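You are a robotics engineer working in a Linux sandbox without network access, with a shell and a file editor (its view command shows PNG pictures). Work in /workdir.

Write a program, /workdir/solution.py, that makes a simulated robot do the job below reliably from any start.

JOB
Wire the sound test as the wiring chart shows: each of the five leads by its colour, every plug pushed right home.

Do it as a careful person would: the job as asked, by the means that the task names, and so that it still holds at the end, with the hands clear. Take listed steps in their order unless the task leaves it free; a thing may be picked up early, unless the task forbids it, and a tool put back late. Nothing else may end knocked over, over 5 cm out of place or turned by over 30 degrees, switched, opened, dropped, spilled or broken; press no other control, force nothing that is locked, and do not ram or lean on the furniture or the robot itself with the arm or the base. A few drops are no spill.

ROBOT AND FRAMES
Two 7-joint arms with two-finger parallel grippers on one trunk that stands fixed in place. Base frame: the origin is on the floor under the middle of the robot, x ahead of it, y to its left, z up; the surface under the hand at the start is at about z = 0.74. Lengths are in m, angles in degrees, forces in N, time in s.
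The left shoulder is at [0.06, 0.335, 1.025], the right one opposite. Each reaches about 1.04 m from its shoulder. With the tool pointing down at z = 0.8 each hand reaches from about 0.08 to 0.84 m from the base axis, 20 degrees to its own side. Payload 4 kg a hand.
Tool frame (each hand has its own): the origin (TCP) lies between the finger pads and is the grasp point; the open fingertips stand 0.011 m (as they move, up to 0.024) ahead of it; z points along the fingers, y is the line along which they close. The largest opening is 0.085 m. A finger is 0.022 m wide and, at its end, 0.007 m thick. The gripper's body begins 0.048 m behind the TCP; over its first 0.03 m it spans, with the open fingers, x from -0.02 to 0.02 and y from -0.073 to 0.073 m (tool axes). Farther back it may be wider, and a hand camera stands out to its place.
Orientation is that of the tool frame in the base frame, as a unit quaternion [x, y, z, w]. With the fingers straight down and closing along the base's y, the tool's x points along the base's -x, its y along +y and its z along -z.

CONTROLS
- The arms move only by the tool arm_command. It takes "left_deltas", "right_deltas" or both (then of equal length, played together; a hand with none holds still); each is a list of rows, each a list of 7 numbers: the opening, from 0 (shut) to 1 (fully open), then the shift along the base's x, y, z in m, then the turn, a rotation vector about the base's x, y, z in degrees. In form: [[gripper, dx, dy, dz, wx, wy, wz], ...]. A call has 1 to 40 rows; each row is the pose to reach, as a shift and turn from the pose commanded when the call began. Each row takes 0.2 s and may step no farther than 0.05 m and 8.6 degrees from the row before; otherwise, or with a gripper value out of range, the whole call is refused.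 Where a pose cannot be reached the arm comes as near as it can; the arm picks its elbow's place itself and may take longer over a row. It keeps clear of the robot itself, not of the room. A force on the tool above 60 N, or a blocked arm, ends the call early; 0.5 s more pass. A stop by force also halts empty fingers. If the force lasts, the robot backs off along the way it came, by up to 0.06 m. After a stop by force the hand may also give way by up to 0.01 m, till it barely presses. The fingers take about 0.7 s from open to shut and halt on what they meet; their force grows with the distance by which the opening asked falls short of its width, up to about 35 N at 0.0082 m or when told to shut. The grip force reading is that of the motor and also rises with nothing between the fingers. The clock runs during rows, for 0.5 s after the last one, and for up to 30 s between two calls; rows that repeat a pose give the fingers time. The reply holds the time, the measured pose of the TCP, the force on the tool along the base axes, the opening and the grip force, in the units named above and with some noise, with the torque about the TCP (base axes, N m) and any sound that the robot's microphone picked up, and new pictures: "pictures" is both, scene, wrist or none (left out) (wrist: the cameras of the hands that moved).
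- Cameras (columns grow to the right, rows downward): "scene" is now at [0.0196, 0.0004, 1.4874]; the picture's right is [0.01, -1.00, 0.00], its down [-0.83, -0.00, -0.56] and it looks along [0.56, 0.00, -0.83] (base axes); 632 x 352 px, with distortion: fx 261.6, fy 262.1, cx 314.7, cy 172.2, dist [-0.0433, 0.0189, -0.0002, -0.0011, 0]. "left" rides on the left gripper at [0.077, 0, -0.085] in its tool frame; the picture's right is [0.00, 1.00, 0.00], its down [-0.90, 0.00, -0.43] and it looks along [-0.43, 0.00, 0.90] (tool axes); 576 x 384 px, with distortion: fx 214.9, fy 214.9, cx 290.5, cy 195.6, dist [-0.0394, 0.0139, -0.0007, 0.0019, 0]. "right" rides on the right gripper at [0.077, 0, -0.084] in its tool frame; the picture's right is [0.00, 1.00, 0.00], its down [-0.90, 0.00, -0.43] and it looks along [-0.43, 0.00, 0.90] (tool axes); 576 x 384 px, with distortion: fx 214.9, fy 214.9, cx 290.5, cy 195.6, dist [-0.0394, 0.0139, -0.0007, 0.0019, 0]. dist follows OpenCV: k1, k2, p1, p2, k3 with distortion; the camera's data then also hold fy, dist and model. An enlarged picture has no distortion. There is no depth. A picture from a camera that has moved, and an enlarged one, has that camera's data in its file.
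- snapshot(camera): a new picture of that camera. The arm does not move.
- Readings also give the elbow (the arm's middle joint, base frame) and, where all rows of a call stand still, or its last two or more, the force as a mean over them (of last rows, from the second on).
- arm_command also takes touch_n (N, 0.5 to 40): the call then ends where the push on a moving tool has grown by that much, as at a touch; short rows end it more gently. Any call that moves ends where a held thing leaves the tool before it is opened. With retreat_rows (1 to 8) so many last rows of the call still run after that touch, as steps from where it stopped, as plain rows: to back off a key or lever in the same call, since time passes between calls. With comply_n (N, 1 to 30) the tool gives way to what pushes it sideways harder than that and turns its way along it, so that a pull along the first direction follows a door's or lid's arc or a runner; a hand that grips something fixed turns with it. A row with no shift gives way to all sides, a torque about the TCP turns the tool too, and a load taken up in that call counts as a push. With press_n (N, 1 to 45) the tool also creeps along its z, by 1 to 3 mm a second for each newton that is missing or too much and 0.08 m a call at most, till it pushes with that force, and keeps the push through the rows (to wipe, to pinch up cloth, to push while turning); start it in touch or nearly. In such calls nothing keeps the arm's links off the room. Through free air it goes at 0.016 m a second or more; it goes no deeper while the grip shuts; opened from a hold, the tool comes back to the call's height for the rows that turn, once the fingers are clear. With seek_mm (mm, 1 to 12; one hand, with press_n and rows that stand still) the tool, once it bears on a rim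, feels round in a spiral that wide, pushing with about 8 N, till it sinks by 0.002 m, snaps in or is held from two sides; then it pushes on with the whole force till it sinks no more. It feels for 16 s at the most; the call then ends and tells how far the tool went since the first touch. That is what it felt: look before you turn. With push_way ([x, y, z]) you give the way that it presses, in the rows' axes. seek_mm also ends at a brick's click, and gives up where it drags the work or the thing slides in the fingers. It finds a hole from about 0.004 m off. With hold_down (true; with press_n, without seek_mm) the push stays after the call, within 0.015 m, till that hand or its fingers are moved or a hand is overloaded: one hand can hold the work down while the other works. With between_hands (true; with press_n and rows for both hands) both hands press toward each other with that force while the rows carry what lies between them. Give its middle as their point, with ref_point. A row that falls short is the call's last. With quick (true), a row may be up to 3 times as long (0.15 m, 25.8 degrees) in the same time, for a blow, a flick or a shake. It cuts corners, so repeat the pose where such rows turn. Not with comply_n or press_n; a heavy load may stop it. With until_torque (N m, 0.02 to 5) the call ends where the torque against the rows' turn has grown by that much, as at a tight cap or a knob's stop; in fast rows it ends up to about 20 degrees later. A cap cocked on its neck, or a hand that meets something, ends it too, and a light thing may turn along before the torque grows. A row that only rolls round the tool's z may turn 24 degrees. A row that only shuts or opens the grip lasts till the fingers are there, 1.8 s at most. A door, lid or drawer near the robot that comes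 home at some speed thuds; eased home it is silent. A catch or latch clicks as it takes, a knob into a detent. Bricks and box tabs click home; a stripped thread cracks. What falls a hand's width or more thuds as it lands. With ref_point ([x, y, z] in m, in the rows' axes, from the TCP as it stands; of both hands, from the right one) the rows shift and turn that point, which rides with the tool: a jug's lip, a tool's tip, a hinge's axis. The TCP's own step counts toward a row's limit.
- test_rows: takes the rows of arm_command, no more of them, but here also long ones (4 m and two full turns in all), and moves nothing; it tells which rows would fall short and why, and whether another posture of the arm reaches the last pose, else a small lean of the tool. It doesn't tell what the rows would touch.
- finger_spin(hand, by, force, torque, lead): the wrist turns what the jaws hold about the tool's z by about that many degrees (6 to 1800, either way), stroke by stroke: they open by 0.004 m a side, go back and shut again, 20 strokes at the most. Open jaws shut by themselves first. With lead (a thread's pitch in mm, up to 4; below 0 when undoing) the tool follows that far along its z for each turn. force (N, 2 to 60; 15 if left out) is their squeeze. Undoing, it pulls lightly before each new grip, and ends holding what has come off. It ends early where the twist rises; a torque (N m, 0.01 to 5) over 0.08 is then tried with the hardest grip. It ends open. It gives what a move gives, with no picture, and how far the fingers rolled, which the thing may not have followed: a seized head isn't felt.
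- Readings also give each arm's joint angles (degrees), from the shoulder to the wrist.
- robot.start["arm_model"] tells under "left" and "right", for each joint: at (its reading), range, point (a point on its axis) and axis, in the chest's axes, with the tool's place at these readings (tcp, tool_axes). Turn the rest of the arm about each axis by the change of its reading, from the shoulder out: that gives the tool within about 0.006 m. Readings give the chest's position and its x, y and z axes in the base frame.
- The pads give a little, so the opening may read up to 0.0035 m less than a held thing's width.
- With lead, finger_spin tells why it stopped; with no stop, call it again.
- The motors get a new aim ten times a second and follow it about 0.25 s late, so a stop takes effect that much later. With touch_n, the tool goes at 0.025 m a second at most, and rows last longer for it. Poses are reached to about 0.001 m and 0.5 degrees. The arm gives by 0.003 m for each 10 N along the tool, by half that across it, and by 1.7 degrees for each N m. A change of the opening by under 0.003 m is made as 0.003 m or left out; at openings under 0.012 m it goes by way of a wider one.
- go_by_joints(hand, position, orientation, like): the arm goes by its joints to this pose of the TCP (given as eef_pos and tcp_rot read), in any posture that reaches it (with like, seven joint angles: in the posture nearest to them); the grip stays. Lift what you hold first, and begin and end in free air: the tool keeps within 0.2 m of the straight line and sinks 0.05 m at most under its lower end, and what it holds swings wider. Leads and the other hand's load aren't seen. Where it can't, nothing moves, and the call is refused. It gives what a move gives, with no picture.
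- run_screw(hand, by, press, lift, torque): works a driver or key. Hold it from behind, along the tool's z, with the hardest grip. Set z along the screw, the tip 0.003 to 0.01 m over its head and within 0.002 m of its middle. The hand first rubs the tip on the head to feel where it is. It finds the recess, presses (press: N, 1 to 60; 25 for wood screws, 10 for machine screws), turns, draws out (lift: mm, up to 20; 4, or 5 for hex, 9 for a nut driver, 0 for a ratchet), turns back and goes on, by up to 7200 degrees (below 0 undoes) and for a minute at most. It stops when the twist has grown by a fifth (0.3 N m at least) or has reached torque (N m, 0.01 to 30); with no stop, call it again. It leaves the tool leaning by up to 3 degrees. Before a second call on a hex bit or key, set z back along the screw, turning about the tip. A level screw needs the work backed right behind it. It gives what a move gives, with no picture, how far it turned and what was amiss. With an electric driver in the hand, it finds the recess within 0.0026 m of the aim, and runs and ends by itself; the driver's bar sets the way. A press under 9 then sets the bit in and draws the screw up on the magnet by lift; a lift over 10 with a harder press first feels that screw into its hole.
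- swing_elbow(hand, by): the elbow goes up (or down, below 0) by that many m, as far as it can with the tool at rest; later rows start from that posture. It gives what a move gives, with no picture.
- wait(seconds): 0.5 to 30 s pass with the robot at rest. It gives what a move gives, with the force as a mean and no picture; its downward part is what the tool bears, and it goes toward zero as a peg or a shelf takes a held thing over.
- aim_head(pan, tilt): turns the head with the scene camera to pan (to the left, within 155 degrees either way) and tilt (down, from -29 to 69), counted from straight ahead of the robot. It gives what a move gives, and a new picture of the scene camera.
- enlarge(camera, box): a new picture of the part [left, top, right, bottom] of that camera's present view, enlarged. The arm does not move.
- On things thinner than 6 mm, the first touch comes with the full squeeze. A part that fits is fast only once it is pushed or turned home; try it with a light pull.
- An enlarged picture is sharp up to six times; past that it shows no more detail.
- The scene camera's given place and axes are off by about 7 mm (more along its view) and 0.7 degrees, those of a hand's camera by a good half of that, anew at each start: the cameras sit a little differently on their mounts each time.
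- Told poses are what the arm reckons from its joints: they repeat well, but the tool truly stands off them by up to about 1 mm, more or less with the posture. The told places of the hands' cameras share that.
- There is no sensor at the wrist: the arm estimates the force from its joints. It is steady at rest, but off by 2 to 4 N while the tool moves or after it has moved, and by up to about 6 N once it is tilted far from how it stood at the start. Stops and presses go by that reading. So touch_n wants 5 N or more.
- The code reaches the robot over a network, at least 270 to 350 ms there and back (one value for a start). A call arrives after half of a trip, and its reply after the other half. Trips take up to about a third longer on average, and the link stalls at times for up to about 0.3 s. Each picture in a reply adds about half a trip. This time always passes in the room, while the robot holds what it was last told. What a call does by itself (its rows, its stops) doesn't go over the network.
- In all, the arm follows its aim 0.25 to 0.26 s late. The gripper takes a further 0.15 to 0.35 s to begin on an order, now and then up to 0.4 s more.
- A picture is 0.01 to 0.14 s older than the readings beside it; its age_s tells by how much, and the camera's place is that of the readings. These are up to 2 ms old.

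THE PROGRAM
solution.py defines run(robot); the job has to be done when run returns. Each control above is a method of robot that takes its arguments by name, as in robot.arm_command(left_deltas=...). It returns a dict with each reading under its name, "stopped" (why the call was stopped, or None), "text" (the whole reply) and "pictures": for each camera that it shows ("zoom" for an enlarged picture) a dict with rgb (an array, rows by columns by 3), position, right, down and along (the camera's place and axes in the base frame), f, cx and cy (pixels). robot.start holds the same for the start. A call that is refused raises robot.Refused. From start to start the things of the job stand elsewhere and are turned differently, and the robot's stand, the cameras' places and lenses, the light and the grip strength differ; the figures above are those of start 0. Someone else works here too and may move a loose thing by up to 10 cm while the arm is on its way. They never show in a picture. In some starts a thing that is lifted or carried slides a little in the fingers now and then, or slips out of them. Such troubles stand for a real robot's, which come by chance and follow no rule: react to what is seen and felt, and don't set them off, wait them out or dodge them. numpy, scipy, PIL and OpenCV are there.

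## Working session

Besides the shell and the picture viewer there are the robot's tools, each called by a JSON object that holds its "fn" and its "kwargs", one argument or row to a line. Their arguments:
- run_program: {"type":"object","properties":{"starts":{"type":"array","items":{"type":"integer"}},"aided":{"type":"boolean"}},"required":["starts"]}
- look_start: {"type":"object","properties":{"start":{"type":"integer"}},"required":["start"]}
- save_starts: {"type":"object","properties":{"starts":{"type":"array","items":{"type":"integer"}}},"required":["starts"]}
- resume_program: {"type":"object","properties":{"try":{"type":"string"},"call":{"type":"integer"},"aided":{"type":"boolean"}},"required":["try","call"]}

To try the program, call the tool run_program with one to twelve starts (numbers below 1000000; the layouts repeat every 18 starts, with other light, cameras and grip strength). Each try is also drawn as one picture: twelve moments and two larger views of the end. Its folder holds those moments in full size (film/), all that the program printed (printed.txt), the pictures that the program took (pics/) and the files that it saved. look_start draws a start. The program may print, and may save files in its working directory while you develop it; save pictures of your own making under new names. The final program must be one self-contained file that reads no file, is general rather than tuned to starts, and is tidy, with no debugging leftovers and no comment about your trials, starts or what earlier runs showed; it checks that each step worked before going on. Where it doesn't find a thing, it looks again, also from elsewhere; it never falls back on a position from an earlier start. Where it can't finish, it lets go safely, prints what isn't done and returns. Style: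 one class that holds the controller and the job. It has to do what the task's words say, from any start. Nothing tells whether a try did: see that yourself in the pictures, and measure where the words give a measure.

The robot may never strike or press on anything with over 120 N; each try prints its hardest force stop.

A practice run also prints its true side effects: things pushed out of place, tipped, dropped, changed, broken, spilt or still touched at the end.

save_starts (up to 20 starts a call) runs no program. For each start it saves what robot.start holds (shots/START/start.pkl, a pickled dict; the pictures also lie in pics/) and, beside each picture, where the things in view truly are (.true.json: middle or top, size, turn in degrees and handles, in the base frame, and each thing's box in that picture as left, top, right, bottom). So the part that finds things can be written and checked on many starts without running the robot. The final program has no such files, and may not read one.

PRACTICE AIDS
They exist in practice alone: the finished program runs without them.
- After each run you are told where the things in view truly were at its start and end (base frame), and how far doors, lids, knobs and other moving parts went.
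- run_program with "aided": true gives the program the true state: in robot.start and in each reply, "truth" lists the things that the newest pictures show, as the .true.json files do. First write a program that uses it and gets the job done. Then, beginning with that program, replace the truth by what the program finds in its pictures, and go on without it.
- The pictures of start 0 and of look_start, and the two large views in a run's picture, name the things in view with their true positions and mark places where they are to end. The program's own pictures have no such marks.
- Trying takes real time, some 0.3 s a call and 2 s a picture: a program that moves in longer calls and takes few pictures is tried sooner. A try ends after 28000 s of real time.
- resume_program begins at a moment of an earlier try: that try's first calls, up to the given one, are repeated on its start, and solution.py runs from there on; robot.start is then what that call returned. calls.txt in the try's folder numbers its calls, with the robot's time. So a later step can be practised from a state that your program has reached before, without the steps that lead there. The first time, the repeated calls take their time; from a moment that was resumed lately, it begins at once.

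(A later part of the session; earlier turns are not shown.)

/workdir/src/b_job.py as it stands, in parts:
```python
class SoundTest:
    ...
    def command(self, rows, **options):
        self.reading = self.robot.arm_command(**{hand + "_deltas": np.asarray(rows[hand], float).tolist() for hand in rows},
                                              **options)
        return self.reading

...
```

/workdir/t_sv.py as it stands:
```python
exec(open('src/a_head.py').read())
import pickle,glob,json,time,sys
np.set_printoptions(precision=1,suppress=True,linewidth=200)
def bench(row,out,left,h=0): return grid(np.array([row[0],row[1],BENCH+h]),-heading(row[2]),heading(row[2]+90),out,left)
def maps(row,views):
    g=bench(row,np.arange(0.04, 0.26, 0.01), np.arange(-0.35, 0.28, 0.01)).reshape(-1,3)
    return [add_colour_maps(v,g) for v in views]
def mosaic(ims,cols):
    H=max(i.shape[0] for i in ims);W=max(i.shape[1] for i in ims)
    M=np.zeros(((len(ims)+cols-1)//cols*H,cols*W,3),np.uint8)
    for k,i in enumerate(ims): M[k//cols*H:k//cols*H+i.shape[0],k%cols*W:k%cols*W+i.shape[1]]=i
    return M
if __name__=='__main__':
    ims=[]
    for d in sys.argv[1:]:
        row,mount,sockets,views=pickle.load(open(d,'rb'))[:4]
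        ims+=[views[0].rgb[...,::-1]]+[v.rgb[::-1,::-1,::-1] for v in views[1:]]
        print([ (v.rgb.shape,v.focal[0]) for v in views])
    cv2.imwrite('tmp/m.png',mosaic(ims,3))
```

View /workdir/tmp/m1.png

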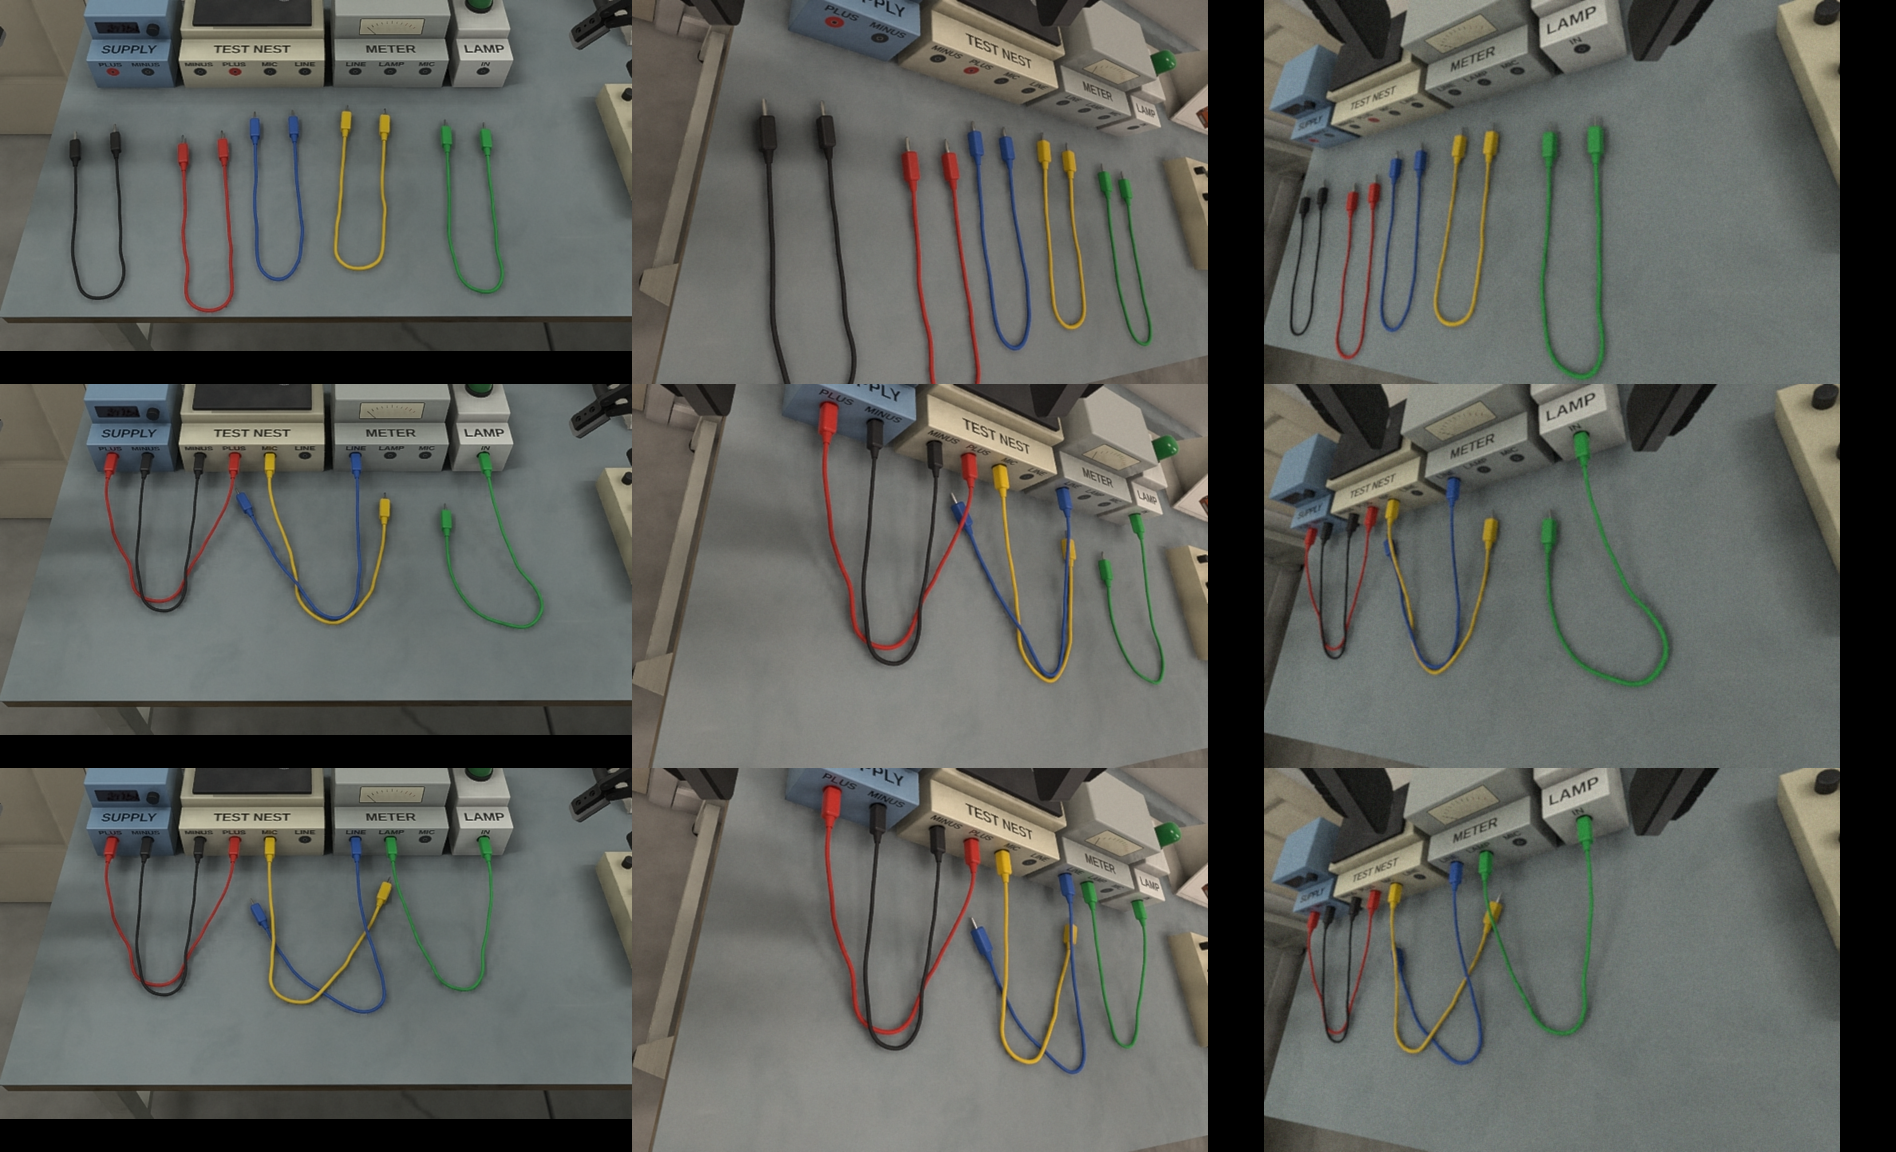

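View /workdir/tmp/m.png

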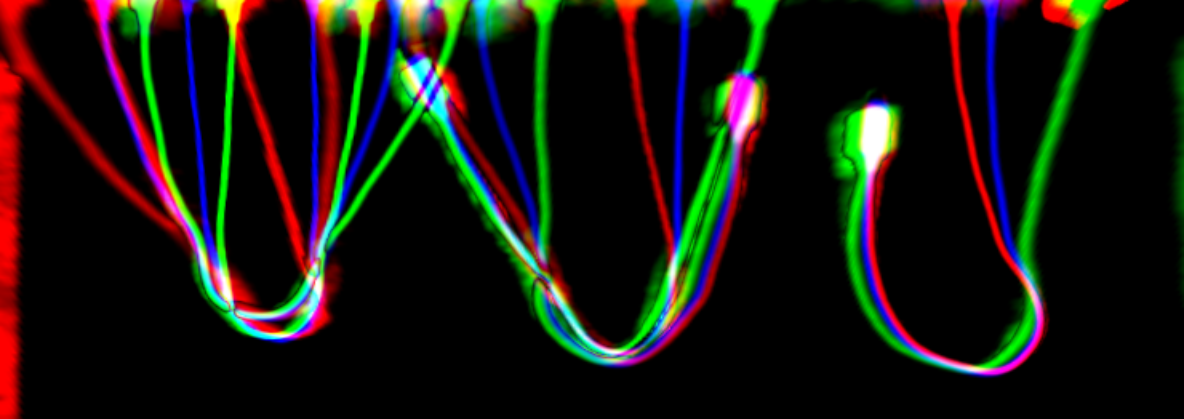

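```bash
cd /workdir && awk '/STEP 10 /,0' runs/022_start41/log.txt | grep -v "enlarge" | grep -v "gap 0.08" | sed 's/ J\[[^]]*\]//; s/arm_command//; s/_deltas//' | cut -c1-230 | head -120
```

```text
STEP 10 red 0 seat None
    #152  {'left': 9} t=318.5 p[0.5384, 0.2, 0.843] F[0.7, 0.6, 0.9] gap 0.0264 
FIT red mid [0.5532 0.193  0.7483] moved [-0.8 -0.4  1.8] rot [-0.1  4.2 -1.1] match 0.97 true-est [ 0.1 -1.7 -1.3] yaw -25.0 tilt 90
    #154  {'left': 5} t=320.9 p[0.5405, 0.1986, 0.8151] F[-0.8, 0.9, 1.4] gap 0.0264 
    #155  {'left': 12, 'touch_n': 8} t=324.1 p[0.5487, 0.1957, 0.7675] F[-1.3, 0.9, 1.4] gap 0.0264 
    #156  {'left': 1} t=325.5 p[0.5487, 0.1959, 0.7677] F[-0.7, 1.6, 0.4] gap 0.0136 
PICK left ok shift=-2 yaw=-25 seats=True offset=0.0 gap=26.0 entry=None tips=1.9 spare=41.0 room=25.1 
    #157  {'left': 16} t=329.5 p[0.5693, 0.3199, 0.7997] F[0.2, 0.4, 1.1] gap 0.0136 
HOLD True match 0.97 slid [ 0.   1.1 -0.2] tilt -0.0 [-1.8  1.1 20.3] true-est [ 0.8 -1.1 -1.2] yaw 0.0 tilt 92
    #159  {'left': 5} t=333.6 p[0.5843, 0.3203, 0.7988] F[-1.2, 1.6, -0.2] gap 0.0136 
    #160  {'left': 6, 'press_n': 22, 'push_way': [0.9999998491467986, -0.0005492780534140277, 0.0], 'seek_mm': 4} t=337.6 p[0.6017, 0.3205, 0.8011] F[-2.1, 1.9, 1.0] gap 0.0136 ['the left tool went since the first touch: [0.0126, 
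PRESS 22 0.0 seek True went [17.4  0.2  2.3]
SEAT red 0 True off [-0.2  0.9  2.2]
    #161  {'left': 1} t=339.0 p[0.6017, 0.3205, 0.8012] F[-1.3, 1.8, 1.2] gap 0.0224 
    #162  {'left': 4} t=340.6 p[0.5959, 0.3204, 0.8409] F[-0.2, -0.3, 1.1] gap 0.0224 
  loose: black1(62,273,16 0.85) black2(34,237,8 0.80 HEMMED)
STEP 11 black 1 seat None
    #167  {'left': 9} t=347.7 p[0.5438, 0.3468, 0.8421] F[-0.6, 0.7, 2.3] gap 0.0264 
FIT black mid [0.5579 0.3513 0.7465] moved [-2.4 -0.1 -0. ] rot [ 0.2  2.5 -1. ] match 0.96 true-est [-0.8 -1.1  0.5] yaw 15.0 tilt 90
    #169  {'left': 5} t=350.1 p[0.5442, 0.349, 0.8139] F[0.1, 1.2, 1.3] gap 0.0236 
    #170  {'left': 11, 'touch_n': 8} t=353.1 p[0.5518, 0.3504, 0.7704] F[-0.1, 0.2, 0.9] gap 0.0236 
    #171  {'left': 1} t=354.5 p[0.5519, 0.3505, 0.7706] F[-0.1, 0.1, 0.8] gap 0.0136 
PICK left ok shift=-2 yaw=15 seats=True offset=0.8 gap=24.4 entry=None tips=4.8 spare=2.4 room=8.9 
    #172  {'left': 13} t=357.9 p[0.5689, 0.2709, 0.8034] F[-1.4, 1.3, 1.2] gap 0.0136 
HOLD True match 0.88 slid [ 0.3  0.8 -0.2] tilt 1.1 [-1.9  0.8 25.1] true-est [-0.8 -0.7  0.8] yaw 0.0 tilt 92
    #174  {'left': 5} t=361.8 p[0.583, 0.2699, 0.8032] F[-2.5, 0.9, 0.8] gap 0.0136 
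    #175  {'left': 6, 'press_n': 22, 'push_way': [0.9999998491467986, -0.0005492780534140277, 0.0], 'seek_mm': 4} t=365.9 p[0.6026, 0.2698, 0.8047] F[-3.8, 1.1, 1.5] gap 0.0136 ['the left tool went since the first touch: [0.0122, 
PRESS 22 0.0 seek True went [19.6 -0.1  1.5]
SEAT black 1 True off [ 1.8 -0.1  1.8]
    #176  {'left': 1} t=367.3 p[0.6026, 0.2698, 0.8047] F[-2.3, 0.8, 1.3] gap 0.0224 
    #177  {'left': 5} t=369.2 p[0.5978, 0.2698, 0.8435] F[-0.4, 0.1, 0.1] gap 0.0224 
  loose: black2(28,236,16 0.83 HEMMED)
STEP 12 black 2 seat None
    #182  {'left': 14} t=377.3 p[0.4285, 0.2753, 0.817] F[-0.9, 0.1, 1.1] gap 0.0172 
    #183  {'left': 13, 'touch_n': 8} t=380.7 p[0.4367, 0.277, 0.7669] F[-1.7, -0.3, 0.5] gap 0.0172 
    #184  {'left': 3} t=382.2 p[0.4369, 0.2759, 0.7672] F[-1.1, 0.1, 0.3] gap 0.0172 
    #185  {'left': 1} t=383.6 p[0.437, 0.2759, 0.7672] F[-0.4, -0.2, -0.1] gap 0.0028 
PICK left ok shift=-159 yaw=7 seats=False offset=1.3 gap=17.8 entry=None tips=1.5 spare=43.8 room=1.4 TOW [-50.  -6.   0.] PINNED
    #186  {'left': 13, 'touch_n': 7} t=385.4 p[0.4339, 0.2746, 0.77] F[1.5, 0.3, 0.3] gap 0.0028 ["stopped in row 4 (left hand): the force on the tool changed by as much as was asked; the commanded pose now lies on the row's line,
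    #187  {'left': 1} t=386.8 p[0.433, 0.2755, 0.769] F[-0.4, 0.7, 0.7] gap 0.022 
    #188  {'left': 6} t=388.8 p[0.4213, 0.274, 0.8343] F[-1.2, 0.5, 1.0] gap 0.022 
  loose: black2(28,236,16 0.86 HEMMED)
STEP 13 black 2 seat None
    #193  {'left': 14} t=397.2 p[0.4283, 0.2768, 0.8159] F[-0.1, 0.0, 0.9] gap 0.0192 
    #194  {'left': 12, 'touch_n': 8} t=400.4 p[0.4368, 0.2781, 0.7672] F[-0.6, -0.3, 0.6] gap 0.0192 
    #195  {'left': 1} t=402.1 p[0.4369, 0.2781, 0.7673] F[-0.8, -0.6, 0.8] gap 0.0028 
PICK left ok shift=-159 yaw=6 seats=False offset=0.9 gap=19.2 entry=None tips=1.5 spare=43.6 room=2.3 TOW [-50.  -5.   0.] PINNED
    #196  {'left': 13, 'touch_n': 7} t=403.7 p[0.4335, 0.2772, 0.7706] F[1.1, 0.4, 0.7] gap 0.0028 ["stopped in row 4 (left hand): the force on the tool changed by as much as was asked; the commanded pose now lies on the row's lin
    #197  {'left': 1} t=405.2 p[0.4333, 0.2778, 0.7691] F[0.1, -1.0, 0.3] gap 0.022 
    #198  {'left': 6} t=407.2 p[0.4226, 0.2766, 0.8342] F[-1.9, 0.3, 0.6] gap 0.022 
  loose: black2(28,237,16 0.88 HEMMED)
STEP 14 black 2 seat None
    #203  {'left': 14} t=415.6 p[0.4267, 0.2791, 0.8165] F[-1.5, -1.0, 2.2] gap 0.0204 
    #204  {'left': 13, 'touch_n': 8} t=419.1 p[0.4362, 0.2794, 0.7675] F[-0.5, -0.5, 2.6] gap 0.0204 
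    #205  {'left': 1} t=420.7 p[0.4364, 0.2795, 0.7676] F[-0.1, -0.6, 2.7] gap 0.0028 
PICK left ok shift=-159 yaw=7 seats=False offset=0.2 gap=20.3 entry=None tips=1.5 spare=43.7 room=3.7 TOW [-50.  -6.   0.] PINNED
    #206  {'left': 13, 'touch_n': 7} t=422.5 p[0.4326, 0.279, 0.7695] F[-0.7, -0.5, 1.9] gap 0.0028 ["stopped in row 4 (left hand): the force on the tool changed by as much as was asked; the commanded pose now lies on the row's li
    #207  {'left': 1} t=424.1 p[0.4327, 0.279, 0.7697] F[-0.2, -0.6, 2.0] gap 0.022 
    #208  {'left': 6} t=426.1 p[0.4212, 0.2771, 0.833] F[-1.5, -0.4, 0.8] gap 0.022 
  loose: black2(31,236,16 0.88 HEMMED)
STEP 15 black 2 seat None
    #213  {'left': 14} t=434.5 p[0.4237, 0.2804, 0.8173] F[-1.1, 0.1, 2.1] gap 0.0212 
    #214  {'left': 13, 'touch_n': 8} t=437.9 p[0.4312, 0.2828, 0.7673] F[-0.5, -0.9, 1.5] gap 0.0212 
    #215  {'left': 1} t=439.3 p[0.4314, 0.2827, 0.7675] F[-0.3, -0.5, 1.4] gap 0.0028 
PICK left ok shift=-159 yaw=9 seats=False offset=-0.1 gap=20.7 entry=None tips=1.5 spare=43.5 room=6.7 TOW [-49.  -8.   0.] PINNED
    #216  {'left': 13, 'touch_n': 7} t=442.7 p[0.3823, 0.2749, 0.7692] F[-1.0, 1.2, 0.9] gap 0.0028 ['heard: pop']
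    #217  {'left': 1} t=444.1 p[0.3823, 0.2748, 0.7691] F[-1.0, 1.2, 0.8] gap 0.022 
    #218  {'left': 6} t=446.1 p[0.3711, 0.2722, 0.8335] F[-0.5, -0.1, 0.5] gap 0.0216 
WIRED CHANGED {0, 1, 3, 4, 5, 6, 7, 8, 9} {0, 3, 4, 5, 6, 7, 8, 9}
  loose: black1(38,236,16 0.83 COVERED HEMMED) black2(69,197,0 0.92)
STEP 16 black 1 seat None
    #223  {'left': 9} t=453.8 p[0.5689, 0.3107, 0.842] F[-0.8, 1.3, 0.3] gap 0.0264 
FIT black mid [0.5846 0.3141 0.7456] moved [ 0.2 -1.  -0.9] rot [ 0.1  1.8 -4. ] match 0.97 true-est [-0.5 -0.8  1.4] yaw 12.0 tilt 90
    #225  {'left': 1} t=456.0 p[0.5688, 0.3106, 0.8419] F[-0.7, 1.3, 0.3] gap 0.0 
    #226  {'left': 4} t=457.6 p[0.5438, 0.2951, 0.8347] F[2.3, 1.8, 0.6] gap 0.0 
    #227  {'left': 16, 'touch_n': 10} t=461.6 p[0.5519, 0.3046, 0.7793] F[-1.8, -0.5, 1.4] gap 0.0 
    #228  {'left': 1} t=463.2 p[0.5523, 0.3051, 0.7794] F[-1.4, -1.0, 1.3] gap 0.0168 
    #229  {'left': 5, 'touch_n': 8} t=465.1 p[0.5532, 0.3053, 0.7694] F[-1.1, 0.7, 5.0] gap 0.0168 
    #230  {'left': 3} t=466.5 p[0.5534, 0.306, 0.7689] F[-2.0, -0.5, 4.6] gap 0.0168 
    #231  {'left': 1} t=467.9 p[0.5529, 0.309, 0.771] F[-3.6, 3.3, 8.8] gap 0.0 
PICK left ok shift=-28 yaw=12 seats=False offset=-1.9 gap=16.8 entry=-10.0 tips=1.5 spare=3.8 room=-9.4 PINNED
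DRAW [-20.  35.   0.] gap 0.0
    #232  {'left': 12, 'touch_n': 7} t=469.7 p[0.545, 0.3208, 0.7692] F[0.8, -0.9, 1.3] gap 0.0 ['stopped in row 5 (left hand): the held thing left the tool; the commanded pose is now the measured one']
    #233  {'left': 1} t=471.1 p[0.5451, 0.3206, 0.7694] F[-0.2, -0.3, 1.1] gap 0.0216 
    #234  {'left': 6} t=473.1 p[0.5334, 0.3184, 0.8335] F[-0.3, -0.6, -0.3] gap 0.022 
WIRED CHANGED {0, 1, 3, 4, 5, 6, 7, 8, 9} {0, 3, 4, 5, 6, 7, 8, 9}
  loose: black1(24,238,0 0.82 HEMMED) black2(60,201,-20 0.97)
STEP 17 black 1 seat None
    #239  {'left': 14} t=481.5 p[0.4238, 0.3085, 0.8141] F[-0.4, -0.5, 0.8] gap 0.0208 
    #240  {'left': 12, 'touch_n': 8} t=484.8 p[0.4339, 0.3091, 0.7668] F[0.3, 0.9, 3.7] gap 0.0208 
    #241  {'left': 1} t=486.2 p[0.4341, 0.3092, 0.7669] F[0.4, 0.9, 3.8] gap 0.0028 
PICK left ok shift=-161 yaw=-3 seats=False offset=-0.2 gap=20.5 entry=None tips=1.5 spare=43.5 room=4.0 TOW [-50.   3.   0.] PINNED
    #242  {'left': 14, 'touch_n': 7} t=489.8 p[0.3841, 0.3117, 0.7689] F[-0.7, 0.4, -0.2] gap 0.0028 
    #243  {'left': 1} t=491.4 p[0.3841, 0.3117, 0.7688] F[-0.8, 0.5, -0.1] gap 0.022 
    #244  {'left': 6} t=493.5 p[0.3725, 0.312, 0.8343] F[-1.2, -0.3, -0.4] gap 0.022 
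WIRED CHANGED {0, 1, 3, 4, 5, 6, 7, 8, 9} {0, 3, 4, 5, 6, 7, 8, 9}
  loose: black1(28,240,8 0.77 HEMMED) black2(106,215,-12 0.79)
STEP 18 black 2 seat None
    #249  {'left': 8} t=500.7 p[0.4991, 0.2979, 0.8429] F[1.4, 0.6, 0.9] gap 0.0256 
FIT black mid [0.5163 0.2931 0.7462] moved [ 0.4 -0.9 -0.3] rot [ 0.3  4.4 -1.2] match 1.0 true-est [-1.3 -0.5  1.8] yaw -13.0 tilt 84
    #251  {'left': 5} t=503.1 p[0.5064, 0.2942, 0.8126] F[-0.4, 0.7, 1.7] gap 0.0256 
    #252  {'left': 12, 'touch_n': 8} t=506.3 p[0.5151, 0.2933, 0.7682] F[-2.2, 0.8, 4.9] gap 0.0256 
    #253  {'left': 1} t=507.9 p[0.5158, 0.2959, 0.7686] F[-1.2, 4.1, 5.9] gap 0.0136 
PICK left ok shift=2 yaw=-13 seats=True offset=-0.5 gap=25.1 entry=None tips=1.5 spare=41.0 room=3.1 
    #254  {'left': 15} t=511.8 p[0.5724, 0.1927, 0.8015] F[-0.4, 0.6, 0.3] gap 0.0136 
HOLD True match 0.91 slid [3.2 0.5 0.7] tilt -2.4 [-0.5  0.6 22.3] true-est [-2.5 -1.1  2.2] yaw 0.0 tilt 85
    #256  {'left': 5} t=515.8 p[0.585, 0.1958, 0.8029] F[-1.6, 2.0, 1.3] gap 0.0136 
    #257  {'left': 6, 'press_n': 22, 'push_way': [0.9999998491467986, -0.0005492780534140277, 0.0], 'seek_mm': 4} t=533.0 p[0.5996, 0.1949, 0.8014] F[-2.7, 2.0, -1.1] gap 0.0136 ['the left tool went since the first touch: [0.0067,
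PRESS 22 0.0 seek False went [14.6 -0.9 -1.5]
    #258  {'left': 6, 'press_n': 19, 'push_way': [0.9999998491467986, -0.0005492780534140277, 0.0], 'ref_point': [0.02704217697731115, 0.0006415212667646997, -0.02191751389955232]} t=535.1 p[0.6, 0.1951, 0.8016] F[-20.0, 5.1, 4.1]
PRESS 19 0.0 plain False went [0.4 0.2 0.2]
    #259  {'left': 6, 'press_n': 19, 'push_way': [0.9999998491467986, -0.0005492780534140277, 0.0], 'ref_point': [0.02704217697731115, 0.0006415212667646997, -0.02191751389955232]} t=537.1 p[0.6016, 0.1949, 0.8002] F[-16.9, 3.0, 5
PRESS 19 3.0 plain False went [ 1.6 -0.2 -1.4]
    #260  {'left': 6, 'press_n': 19, 'push_way': [0.9999998491467986, -0.0005492780534140277, 0.0], 'ref_point': [0.02704217697731115, 0.0006415212667646997, -0.02191751389955232]} t=539.1 p[0.6061, 0.1949, 0.799] F[-19.4, 3.5, 5.
PRESS 19 3.0 plain True went [ 4.5  0.  -1.2]
    #261  {'left': 6, 'press_n': 2, 'push_way': [0.9999998491467986, -0.0005492780534140277, 0.0]} t=541.1 p[0.6057, 0.1949, 0.7985] F[-1.3, 0.9, 0.8] gap 0.0136 
PRESS 2 0.0 plain False went [-0.4  0.  -0.5]
SEAT black 2 True off [ 3.1 -0.1 -4. ]
    #262  {'left': 1} t=542.5 p[0.6057, 0.1949, 0.7985] F[-1.1, 0.9, 1.4] gap 0.0224 
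    #263  {'left': 5} t=544.4 p[0.5976, 0.1946, 0.8378] F[-1.0, -0.2, -0.5] gap 0.0224 
```

```bash
cd /workdir && python3 t_sv.py runs/022_start41/survey{11,12,16,18}.pkl
```

```text
[((351, 632, 3), np.float64(653.2)), ((384, 576, 3), np.float64(385.4)), ((384, 576, 3), np.float64(361.8))]
[((351, 632, 3), np.float64(653.2)), ((384, 576, 3), np.float64(386.6)), ((384, 576, 3), np.float64(361.8))]
[((351, 632, 3), np.float64(653.2)), ((384, 576, 3), np.float64(386.6)), ((384, 576, 3), np.float64(361.8))]
[((351, 632, 3), np.float64(653.2)), ((384, 576, 3), np.float64(384.0)), ((384, 576, 3), np.float64(361.8))]
```

View /workdir/tmp/m.png

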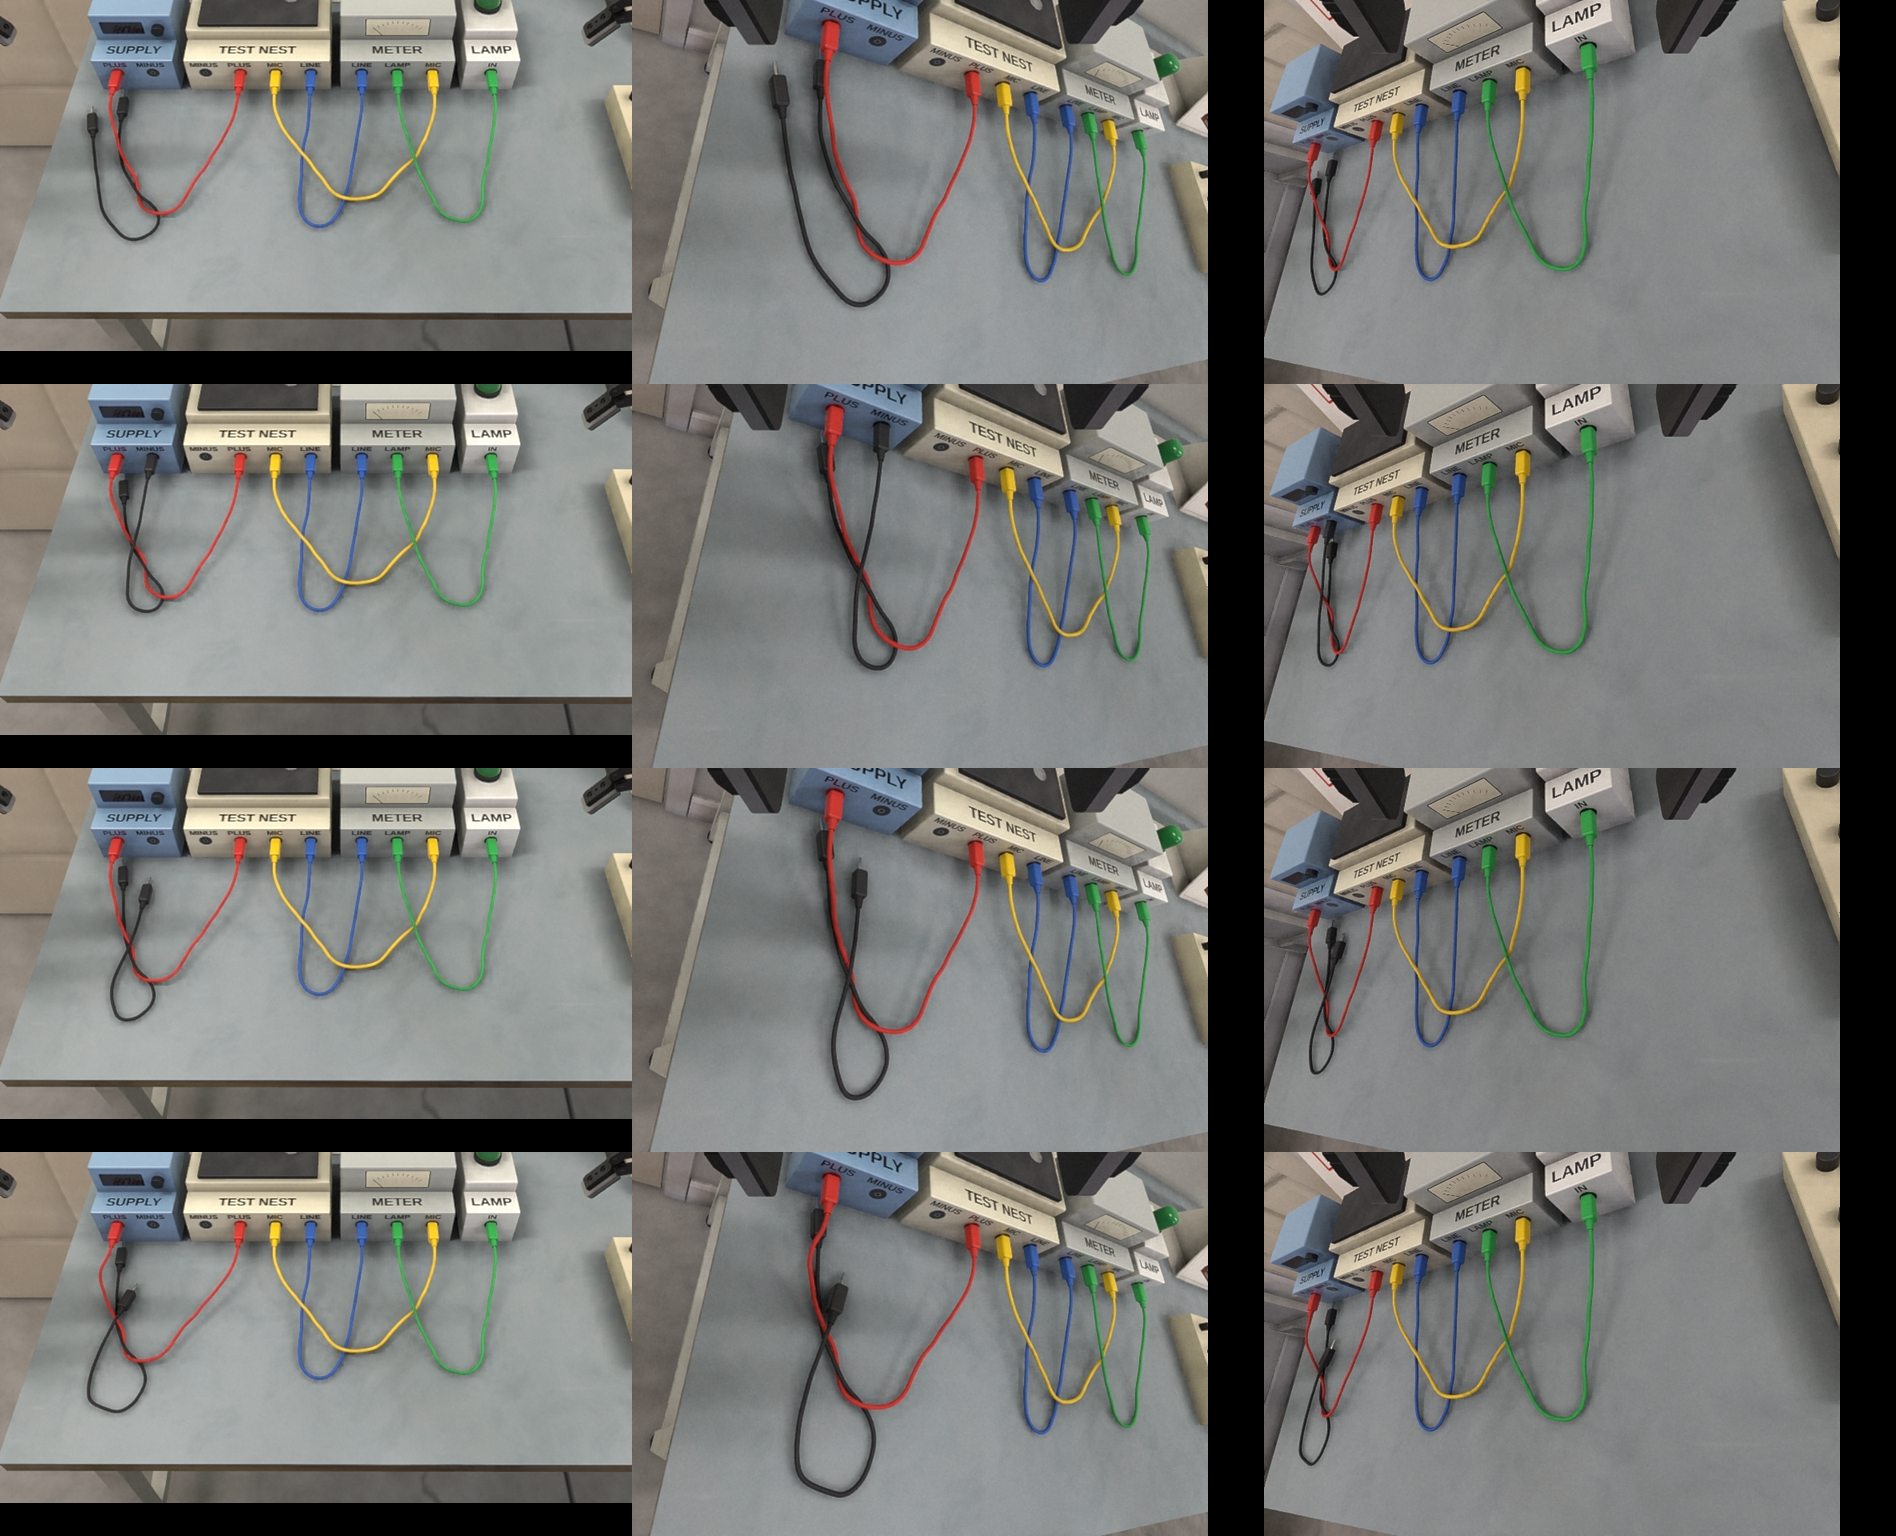

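```bash
cd /workdir && grep -n -B6 -A6 "above\|force on the tool [^c]\|blocked" runs/022_start45/log.txt | grep -v enlarge | sed 's/arm_command//; s/_deltas//' | cut -c1-330 | head -40; python3 t_sv.py runs/022_start41/survey22.pkl runs/022_start45/survey{12,15}.pkl
```

```text
274-    #197  {'right': 6} t=414.7 p[0.4248, -0.1203, 0.8135] F[-0.6, 0.5, 0.8] gap 0.0264 J[-10, 45, -57, 118, 62, 40, 136] 
275-    #198  {'right': 12, 'touch_n': 8} t=418.1 p[0.4304, -0.1139, 0.7675] F[-0.3, 1.2, 0.8] gap 0.0264 J[-5, 49, -49, 119, 72, 35, 128] 
276-    #199  {'right': 3} t=419.6 p[0.4317, -0.1151, 0.7678] F[-0.8, 1.0, 0.0] gap 0.0264 J[-5, 49, -50, 119, 72, 35, 128] 
277-    #200  {'right': 1} t=421.4 p[0.4314, -0.1149, 0.7709] F[-2.1, -0.8, 5.8] gap 0.0013 J[-5, 49, -50, 119, 72, 35, 128] 
278-PICK right ok shift=-28 yaw=42 seats=False offset=1.2 gap=26.5 entry=None tips=1.5 spare=39.5 room=39.5 PINNED
279-DRAW [-40.  -0.   0.] gap 0.0013
280:    #201  {'right': 11, 'touch_n': 7} t=423.8 p[0.4107, -0.114, 0.7733] F[-0.6, 0.2, 0.7] gap 0.0003 J[-3, 46, -48, 123, 75, 33, 122] ['stops so far: 1, the hardest at 60 N', 'stopped in row 8 (right hand): the force on the tool passed its limit at 60 N (the readings are from after the stop); the commanded pose is now the me
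281-    #202  {'right': 1} t=425.3 p[0.4107, -0.1141, 0.7733] F[-0.7, 0.2, 0.6] gap 0.0224 J[-3, 47, -48, 123, 75, 33, 122] ['stops so far: 1, the hardest at 60 N']
282-    #203  {'right': 6} t=427.5 p[0.4012, -0.121, 0.8337] F[-0.5, 0.9, -1.5] gap 0.0224 J[-11, 40, -59, 122, 61, 39, 133] ['stops so far: 1, the hardest at 60 N']
283-    #204  {'right': 11} t=430.6 p[0.4721, -0.3152, 1.0] F[-0.7, 1.3, -1.1] gap 0.0851 J[-64, 52, -86, 94, 21, 70, 160] ['stops so far: 1, the hardest at 60 N']
[((351, 632, 3), np.float64(653.2)), ((384, 576, 3), np.float64(385.3)), ((384, 576, 3), np.float64(363.0))]
[((351, 632, 3), np.float64(661.4)), ((384, 576, 3), np.float64(414.0)), ((384, 576, 3), np.float64(332.5))]
[((351, 632, 3), np.float64(661.4)), ((384, 576, 3), np.float64(414.0)), ((384, 576, 3), np.float64(333.4))]
```

View /workdir/tmp/m.png

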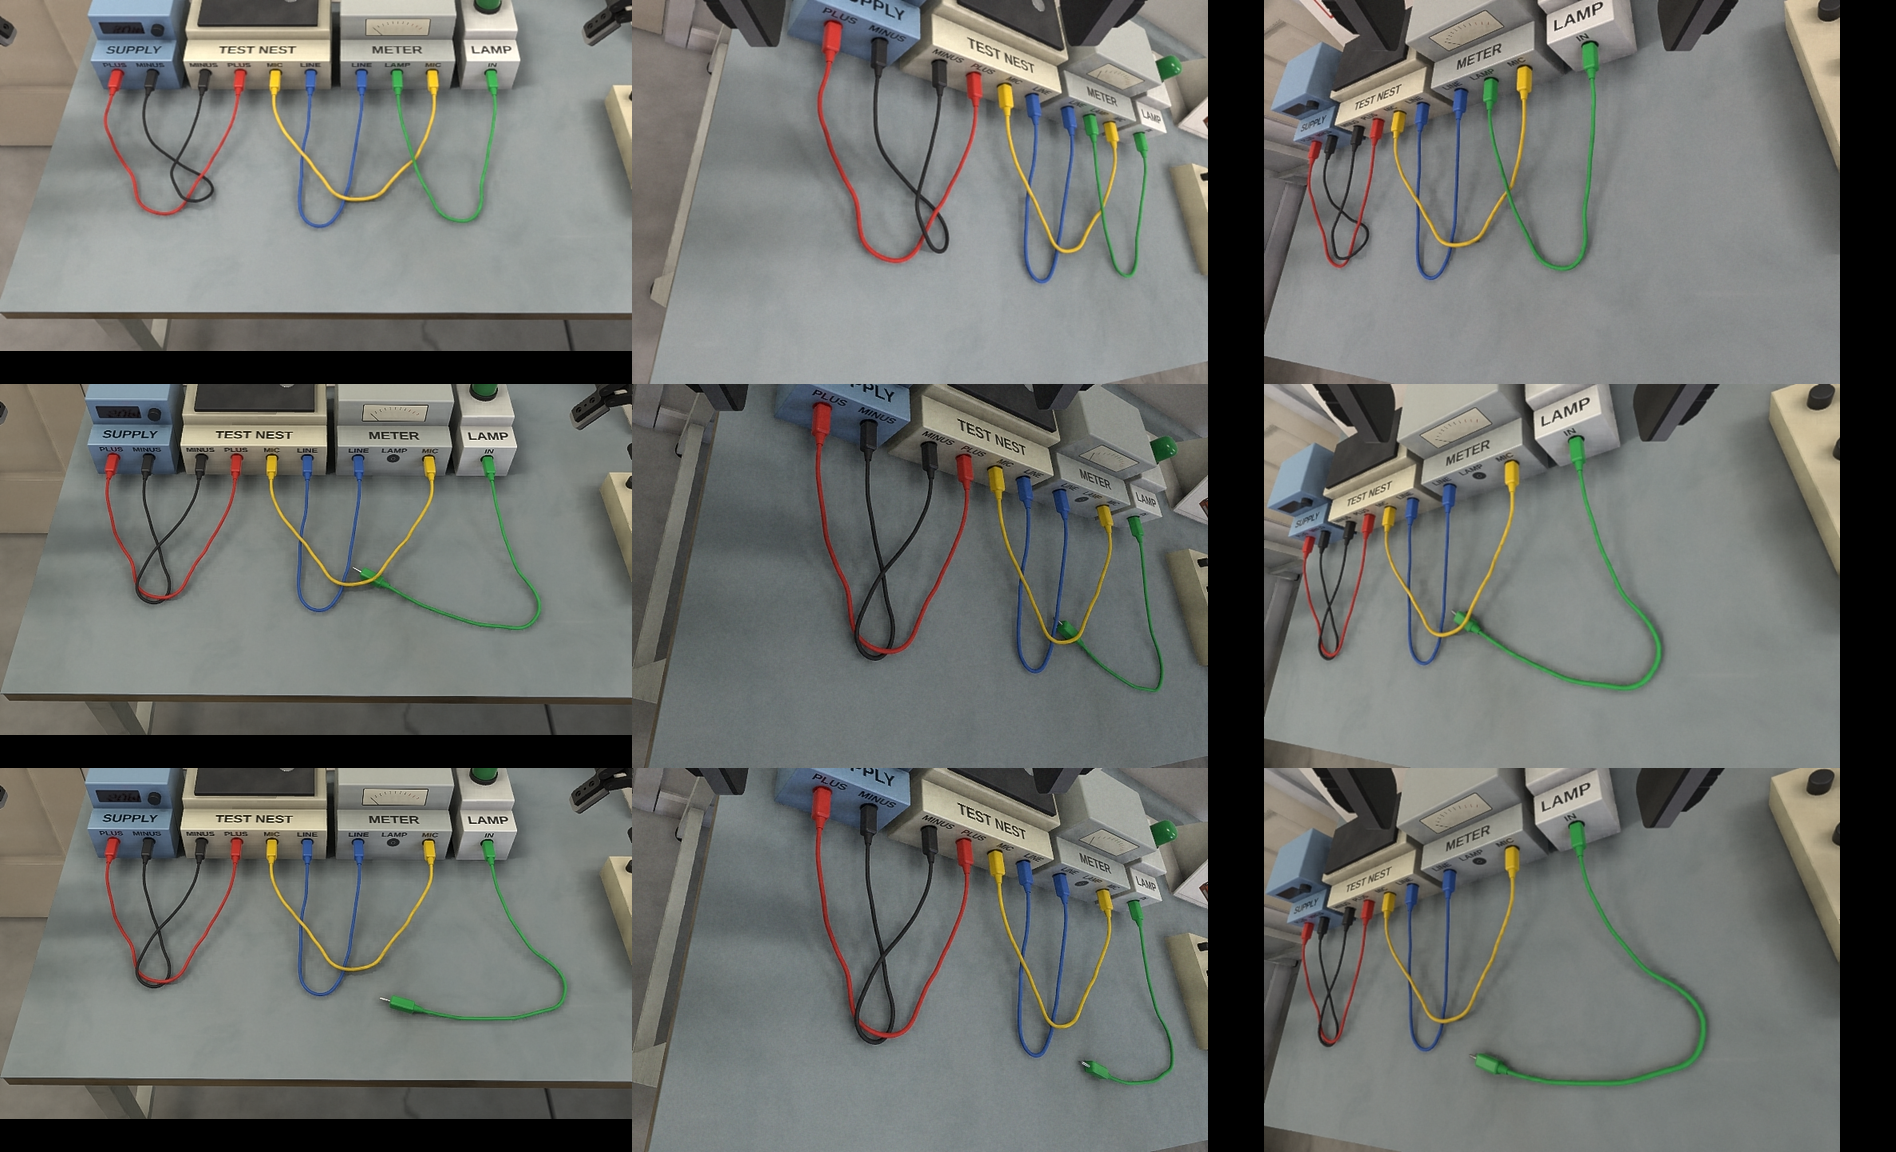

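```bash
cd /workdir && awk '/STEP 11 /,/FIRMING/' runs/022_start45/log.txt | grep -v "enlarge" | grep -v "gap 0.08" | sed 's/ J\[[^]]*\]//; s/arm_command//; s/_deltas//; s/.stops so far[^]]*N.,*//' | cut -c1-200 | tail -62; grep "loose:" runs/022_start45/log.txt | grep -o "green7([^)]*)" | tr '\n' ' '
```

```text
    #187  {'right': 5} t=396.1 p[0.5863, -0.1767, 0.7992] F[-0.8, 1.3, -0.9] gap 0.0136 
    #188  {'right': 6, 'press_n': 22, 'push_way': [0.9999985367854514, 0.0017106802612735935, 0.0], 'seek_mm': 4} t=399.9 p[0.6035, -0.1767, 0.8009] F[-2.1, 1.1, -3.0] gap 0.0136 ['the right tool went
PRESS 22 0.0 seek True went [17.2  0.   1.7]
SEAT yellow 8 True off [1.2 0.6 1.1]
    #189  {'right': 1} t=401.2 p[0.6036, -0.1767, 0.801] F[-1.3, 0.7, -2.1] gap 0.0224 
    #190  {'right': 4} t=402.9 p[0.5972, -0.1761, 0.8406] F[0.4, 0.6, -0.5] gap 0.0224 
  loose: green7(173,-116,56 0.72 HEMMED)
STEP 12 green 7 seat None
    #195  {'right': 10} t=412.0 p[0.4364, -0.0999, 0.8429] F[-1.1, 1.6, 0.0] gap 0.0264 
FIT green mid [ 0.4489 -0.0891  0.7469] moved [-0.5  0.2  0.4] rot [1.1 0.6 2.3] match 0.88 true-est [-0.9  0.4  0.1] yaw 58.0 tilt 90
    #197  {'right': 6} t=414.7 p[0.4248, -0.1203, 0.8135] F[-0.6, 0.5, 0.8] gap 0.0264 
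    #198  {'right': 12, 'touch_n': 8} t=418.1 p[0.4304, -0.1139, 0.7675] F[-0.3, 1.2, 0.8] gap 0.0264 
    #199  {'right': 3} t=419.6 p[0.4317, -0.1151, 0.7678] F[-0.8, 1.0, 0.0] gap 0.0264 
    #200  {'right': 1} t=421.4 p[0.4314, -0.1149, 0.7709] F[-2.1, -0.8, 5.8] gap 0.0013 
PICK right ok shift=-28 yaw=42 seats=False offset=1.2 gap=26.5 entry=None tips=1.5 spare=39.5 room=39.5 PINNED
DRAW [-40.  -0.   0.] gap 0.0013
    #201  {'right': 11, 'touch_n': 7} t=423.8 p[0.4107, -0.114, 0.7733] F[-0.6, 0.2, 0.7] gap 0.0003 [(the readings are from after the stop); the commanded pose is now the measured one']
    #202  {'right': 1} t=425.3 p[0.4107, -0.1141, 0.7733] F[-0.7, 0.2, 0.6] gap 0.0224 []
    #203  {'right': 6} t=427.5 p[0.4012, -0.121, 0.8337] F[-0.5, 0.9, -1.5] gap 0.0224 []
  loose: green7(182,-123,52 0.73 COVERED)
STEP 13 green 7 seat None
    #208  {'right': 10} t=437.1 p[0.4279, -0.1066, 0.8425] F[-1.0, 0.4, 0.8] gap 0.0259 []
FIT green mid [ 0.4421 -0.0929  0.7469] moved [3.4 0.3 0.4] rot [0.5 1.3 1.5] match 0.85 true-est [-0.3  0.3  0.1] yaw 54.0 tilt 90
    #210  {'right': 5} t=439.6 p[0.4196, -0.1156, 0.8148] F[-0.5, 1.1, -0.1] gap 0.0259 []
    #211  {'right': 12, 'touch_n': 8} t=443.0 p[0.4273, -0.1103, 0.767] F[-1.1, 1.5, -0.5] gap 0.0259 []
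    #212  {'right': 3} t=444.4 p[0.4285, -0.1111, 0.7669] F[-1.2, 1.7, -1.3] gap 0.0259 []
    #213  {'right': 1} t=446.1 p[0.4285, -0.111, 0.7672] F[-1.3, 1.9, -1.2] gap 0.0136 []
PICK right ok shift=-20 yaw=42 seats=False offset=1.8 gap=26.9 entry=None tips=1.5 spare=38.7 room=38.7 PINNED
DRAW [-40.  -0.   0.] gap 0.0136
    #214  {'right': 11, 'touch_n': 7} t=449.2 p[0.3885, -0.1114, 0.7687] F[0.1, 1.4, -0.9] gap 0.0136 []
    #215  {'right': 1} t=450.5 p[0.3885, -0.1114, 0.7686] F[0.0, 1.4, -0.8] gap 0.0224 []
    #216  {'right': 6} t=452.6 p[0.3795, -0.1187, 0.8348] F[-0.8, 0.8, -1.4] gap 0.0224 []
  loose: green7(217,-118,68 0.92 HEMMED)
STEP 14 green 7 seat None
    #221  {'right': 10} t=460.9 p[0.3923, -0.101, 0.842] F[-0.5, 0.6, 0.6] gap 0.0264 []
FIT green mid [ 0.4061 -0.0912  0.7469] moved [-0.  -0.8  0.4] rot [ 1.3  1.2 -1.2] match 0.97 true-est [-0.9  0.3  0.1] yaw 67.0 tilt 90
    #223  {'right': 5} t=463.5 p[0.3911, -0.1095, 0.815] F[-1.1, 1.1, -0.5] gap 0.0333 []
    #224  {'right': 12, 'touch_n': 8} t=466.8 p[0.3972, -0.1027, 0.7663] F[-0.9, 1.0, -0.2] gap 0.0333 []
    #225  {'right': 3} t=468.3 p[0.3993, -0.1035, 0.7661] F[-1.2, 1.4, -0.9] gap 0.0333 []
    #226  {'right': 1} t=469.8 p[0.3992, -0.1035, 0.7665] F[-1.0, 1.3, 0.2] gap 0.0136 []
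PICK right ok shift=-12 yaw=42 seats=False offset=2.3 gap=32.9 entry=None tips=1.5 spare=35.3 room=35.3 
DRAW [-20. -35.   0.] gap 0.0136
    #227  {'right': 12, 'touch_n': 7} t=473.1 p[0.3791, -0.1385, 0.7684] F[-0.3, 1.8, -1.8] gap 0.0136 []
    #228  {'right': 1} t=474.6 p[0.379, -0.1385, 0.7684] F[-0.4, 1.8, -1.7] gap 0.0224 []
    #229  {'right': 6} t=476.7 p[0.3699, -0.1459, 0.8339] F[-0.7, 0.5, -0.8] gap 0.0224 []
  loose: green7(234,-151,72 0.88)
STEP 15 green 7 seat None
    #234  {'left': 15} t=486.4 p[0.3822, -0.1395, 0.8424] F[0.7, -1.3, -1.0] gap 0.0256 []
FIT green mid [ 0.3875 -0.1232  0.7482] moved [0.4 1.1 1.7] rot [-0.3  3.3  0.9] match 0.97 true-est [ 0.9  0.3 -1.2] yaw 73.0 tilt 90
    #236  {'left': 5} t=488.9 p[0.3841, -0.1361, 0.8163] F[0.5, 0.3, -0.1] gap 0.0256 []
    #237  {'left': 12, 'touch_n': 8} t=492.2 p[0.3859, -0.1288, 0.7661] F[1.3, -0.2, -0.7] gap 0.0256 []
    #238  {'left': 1} t=493.9 p[0.3859, -0.1289, 0.7664] F[1.2, -0.1, -0.2] gap 0.0136 []
PICK left ok shift=-2 yaw=73 seats=True offset=0.0 gap=26.0 entry=None tips=1.9 spare=41.0 room=41.0 
    #239  {'left': 19} t=498.7 p[0.5701, -0.1269, 0.7997] F[-0.2, -0.9, 0.7] gap 0.0136 []
HOLD True match 0.97 slid [-0.2  0.4 -0.5] tilt 1.1 [-2.4  0.4 19.4] true-est [ 0.6 -0.6 -1.2] yaw 1.0 tilt 92
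    #241  {'left': 5} t=502.9 p[0.5853, -0.1268, 0.7972] F[-0.2, -0.2, -1.3] gap 0.0136 []
    #242  {'left': 6, 'press_n': 22, 'push_way': [0.9999985367854514, 0.0017106802612735935, 0.0], 'seek_mm': 4} t=507.0 p[0.6016, -0.1275, 0.7998] F[-1.4, -1.4, -1.1] gap 0.0136 ['the left tool went 
PRESS 22 0.0 seek True went [16.3 -0.7  2.6]
SEAT green 7 True off [ 0.8 -0.3  1.7]
    #243  {'left': 1} t=508.6 p[0.6016, -0.1275, 0.7998] F[-0.6, -1.3, -1.0] gap 0.0224 []
    #244  {'left': 4} t=510.2 p[0.5963, -0.1286, 0.8396] F[1.0, -0.8, -1.4] gap 0.0224 []
FIRMING 0
green7(180,-145,-4 0.85) green7(180,-145,-4 0.85) green7(179,-142,-4 0.85) green7(179,-142,-4 0.85) green7(177,-121,48 0.84) green7(176,-122,48 0.83) green7(177,-122,48 0.84) green7(176,-122,48 0.84) green7(177,-122,48 0.84) green7(177,-122,48 0.84) green7(176,-122,48 0.83) green7(173,-116,56 0.72 HEMMED) green7(182,-123,52 0.73 COVERED) green7(217,-118,68 0.92 HEMMED) green7(234,-151,72 0.88) 
```

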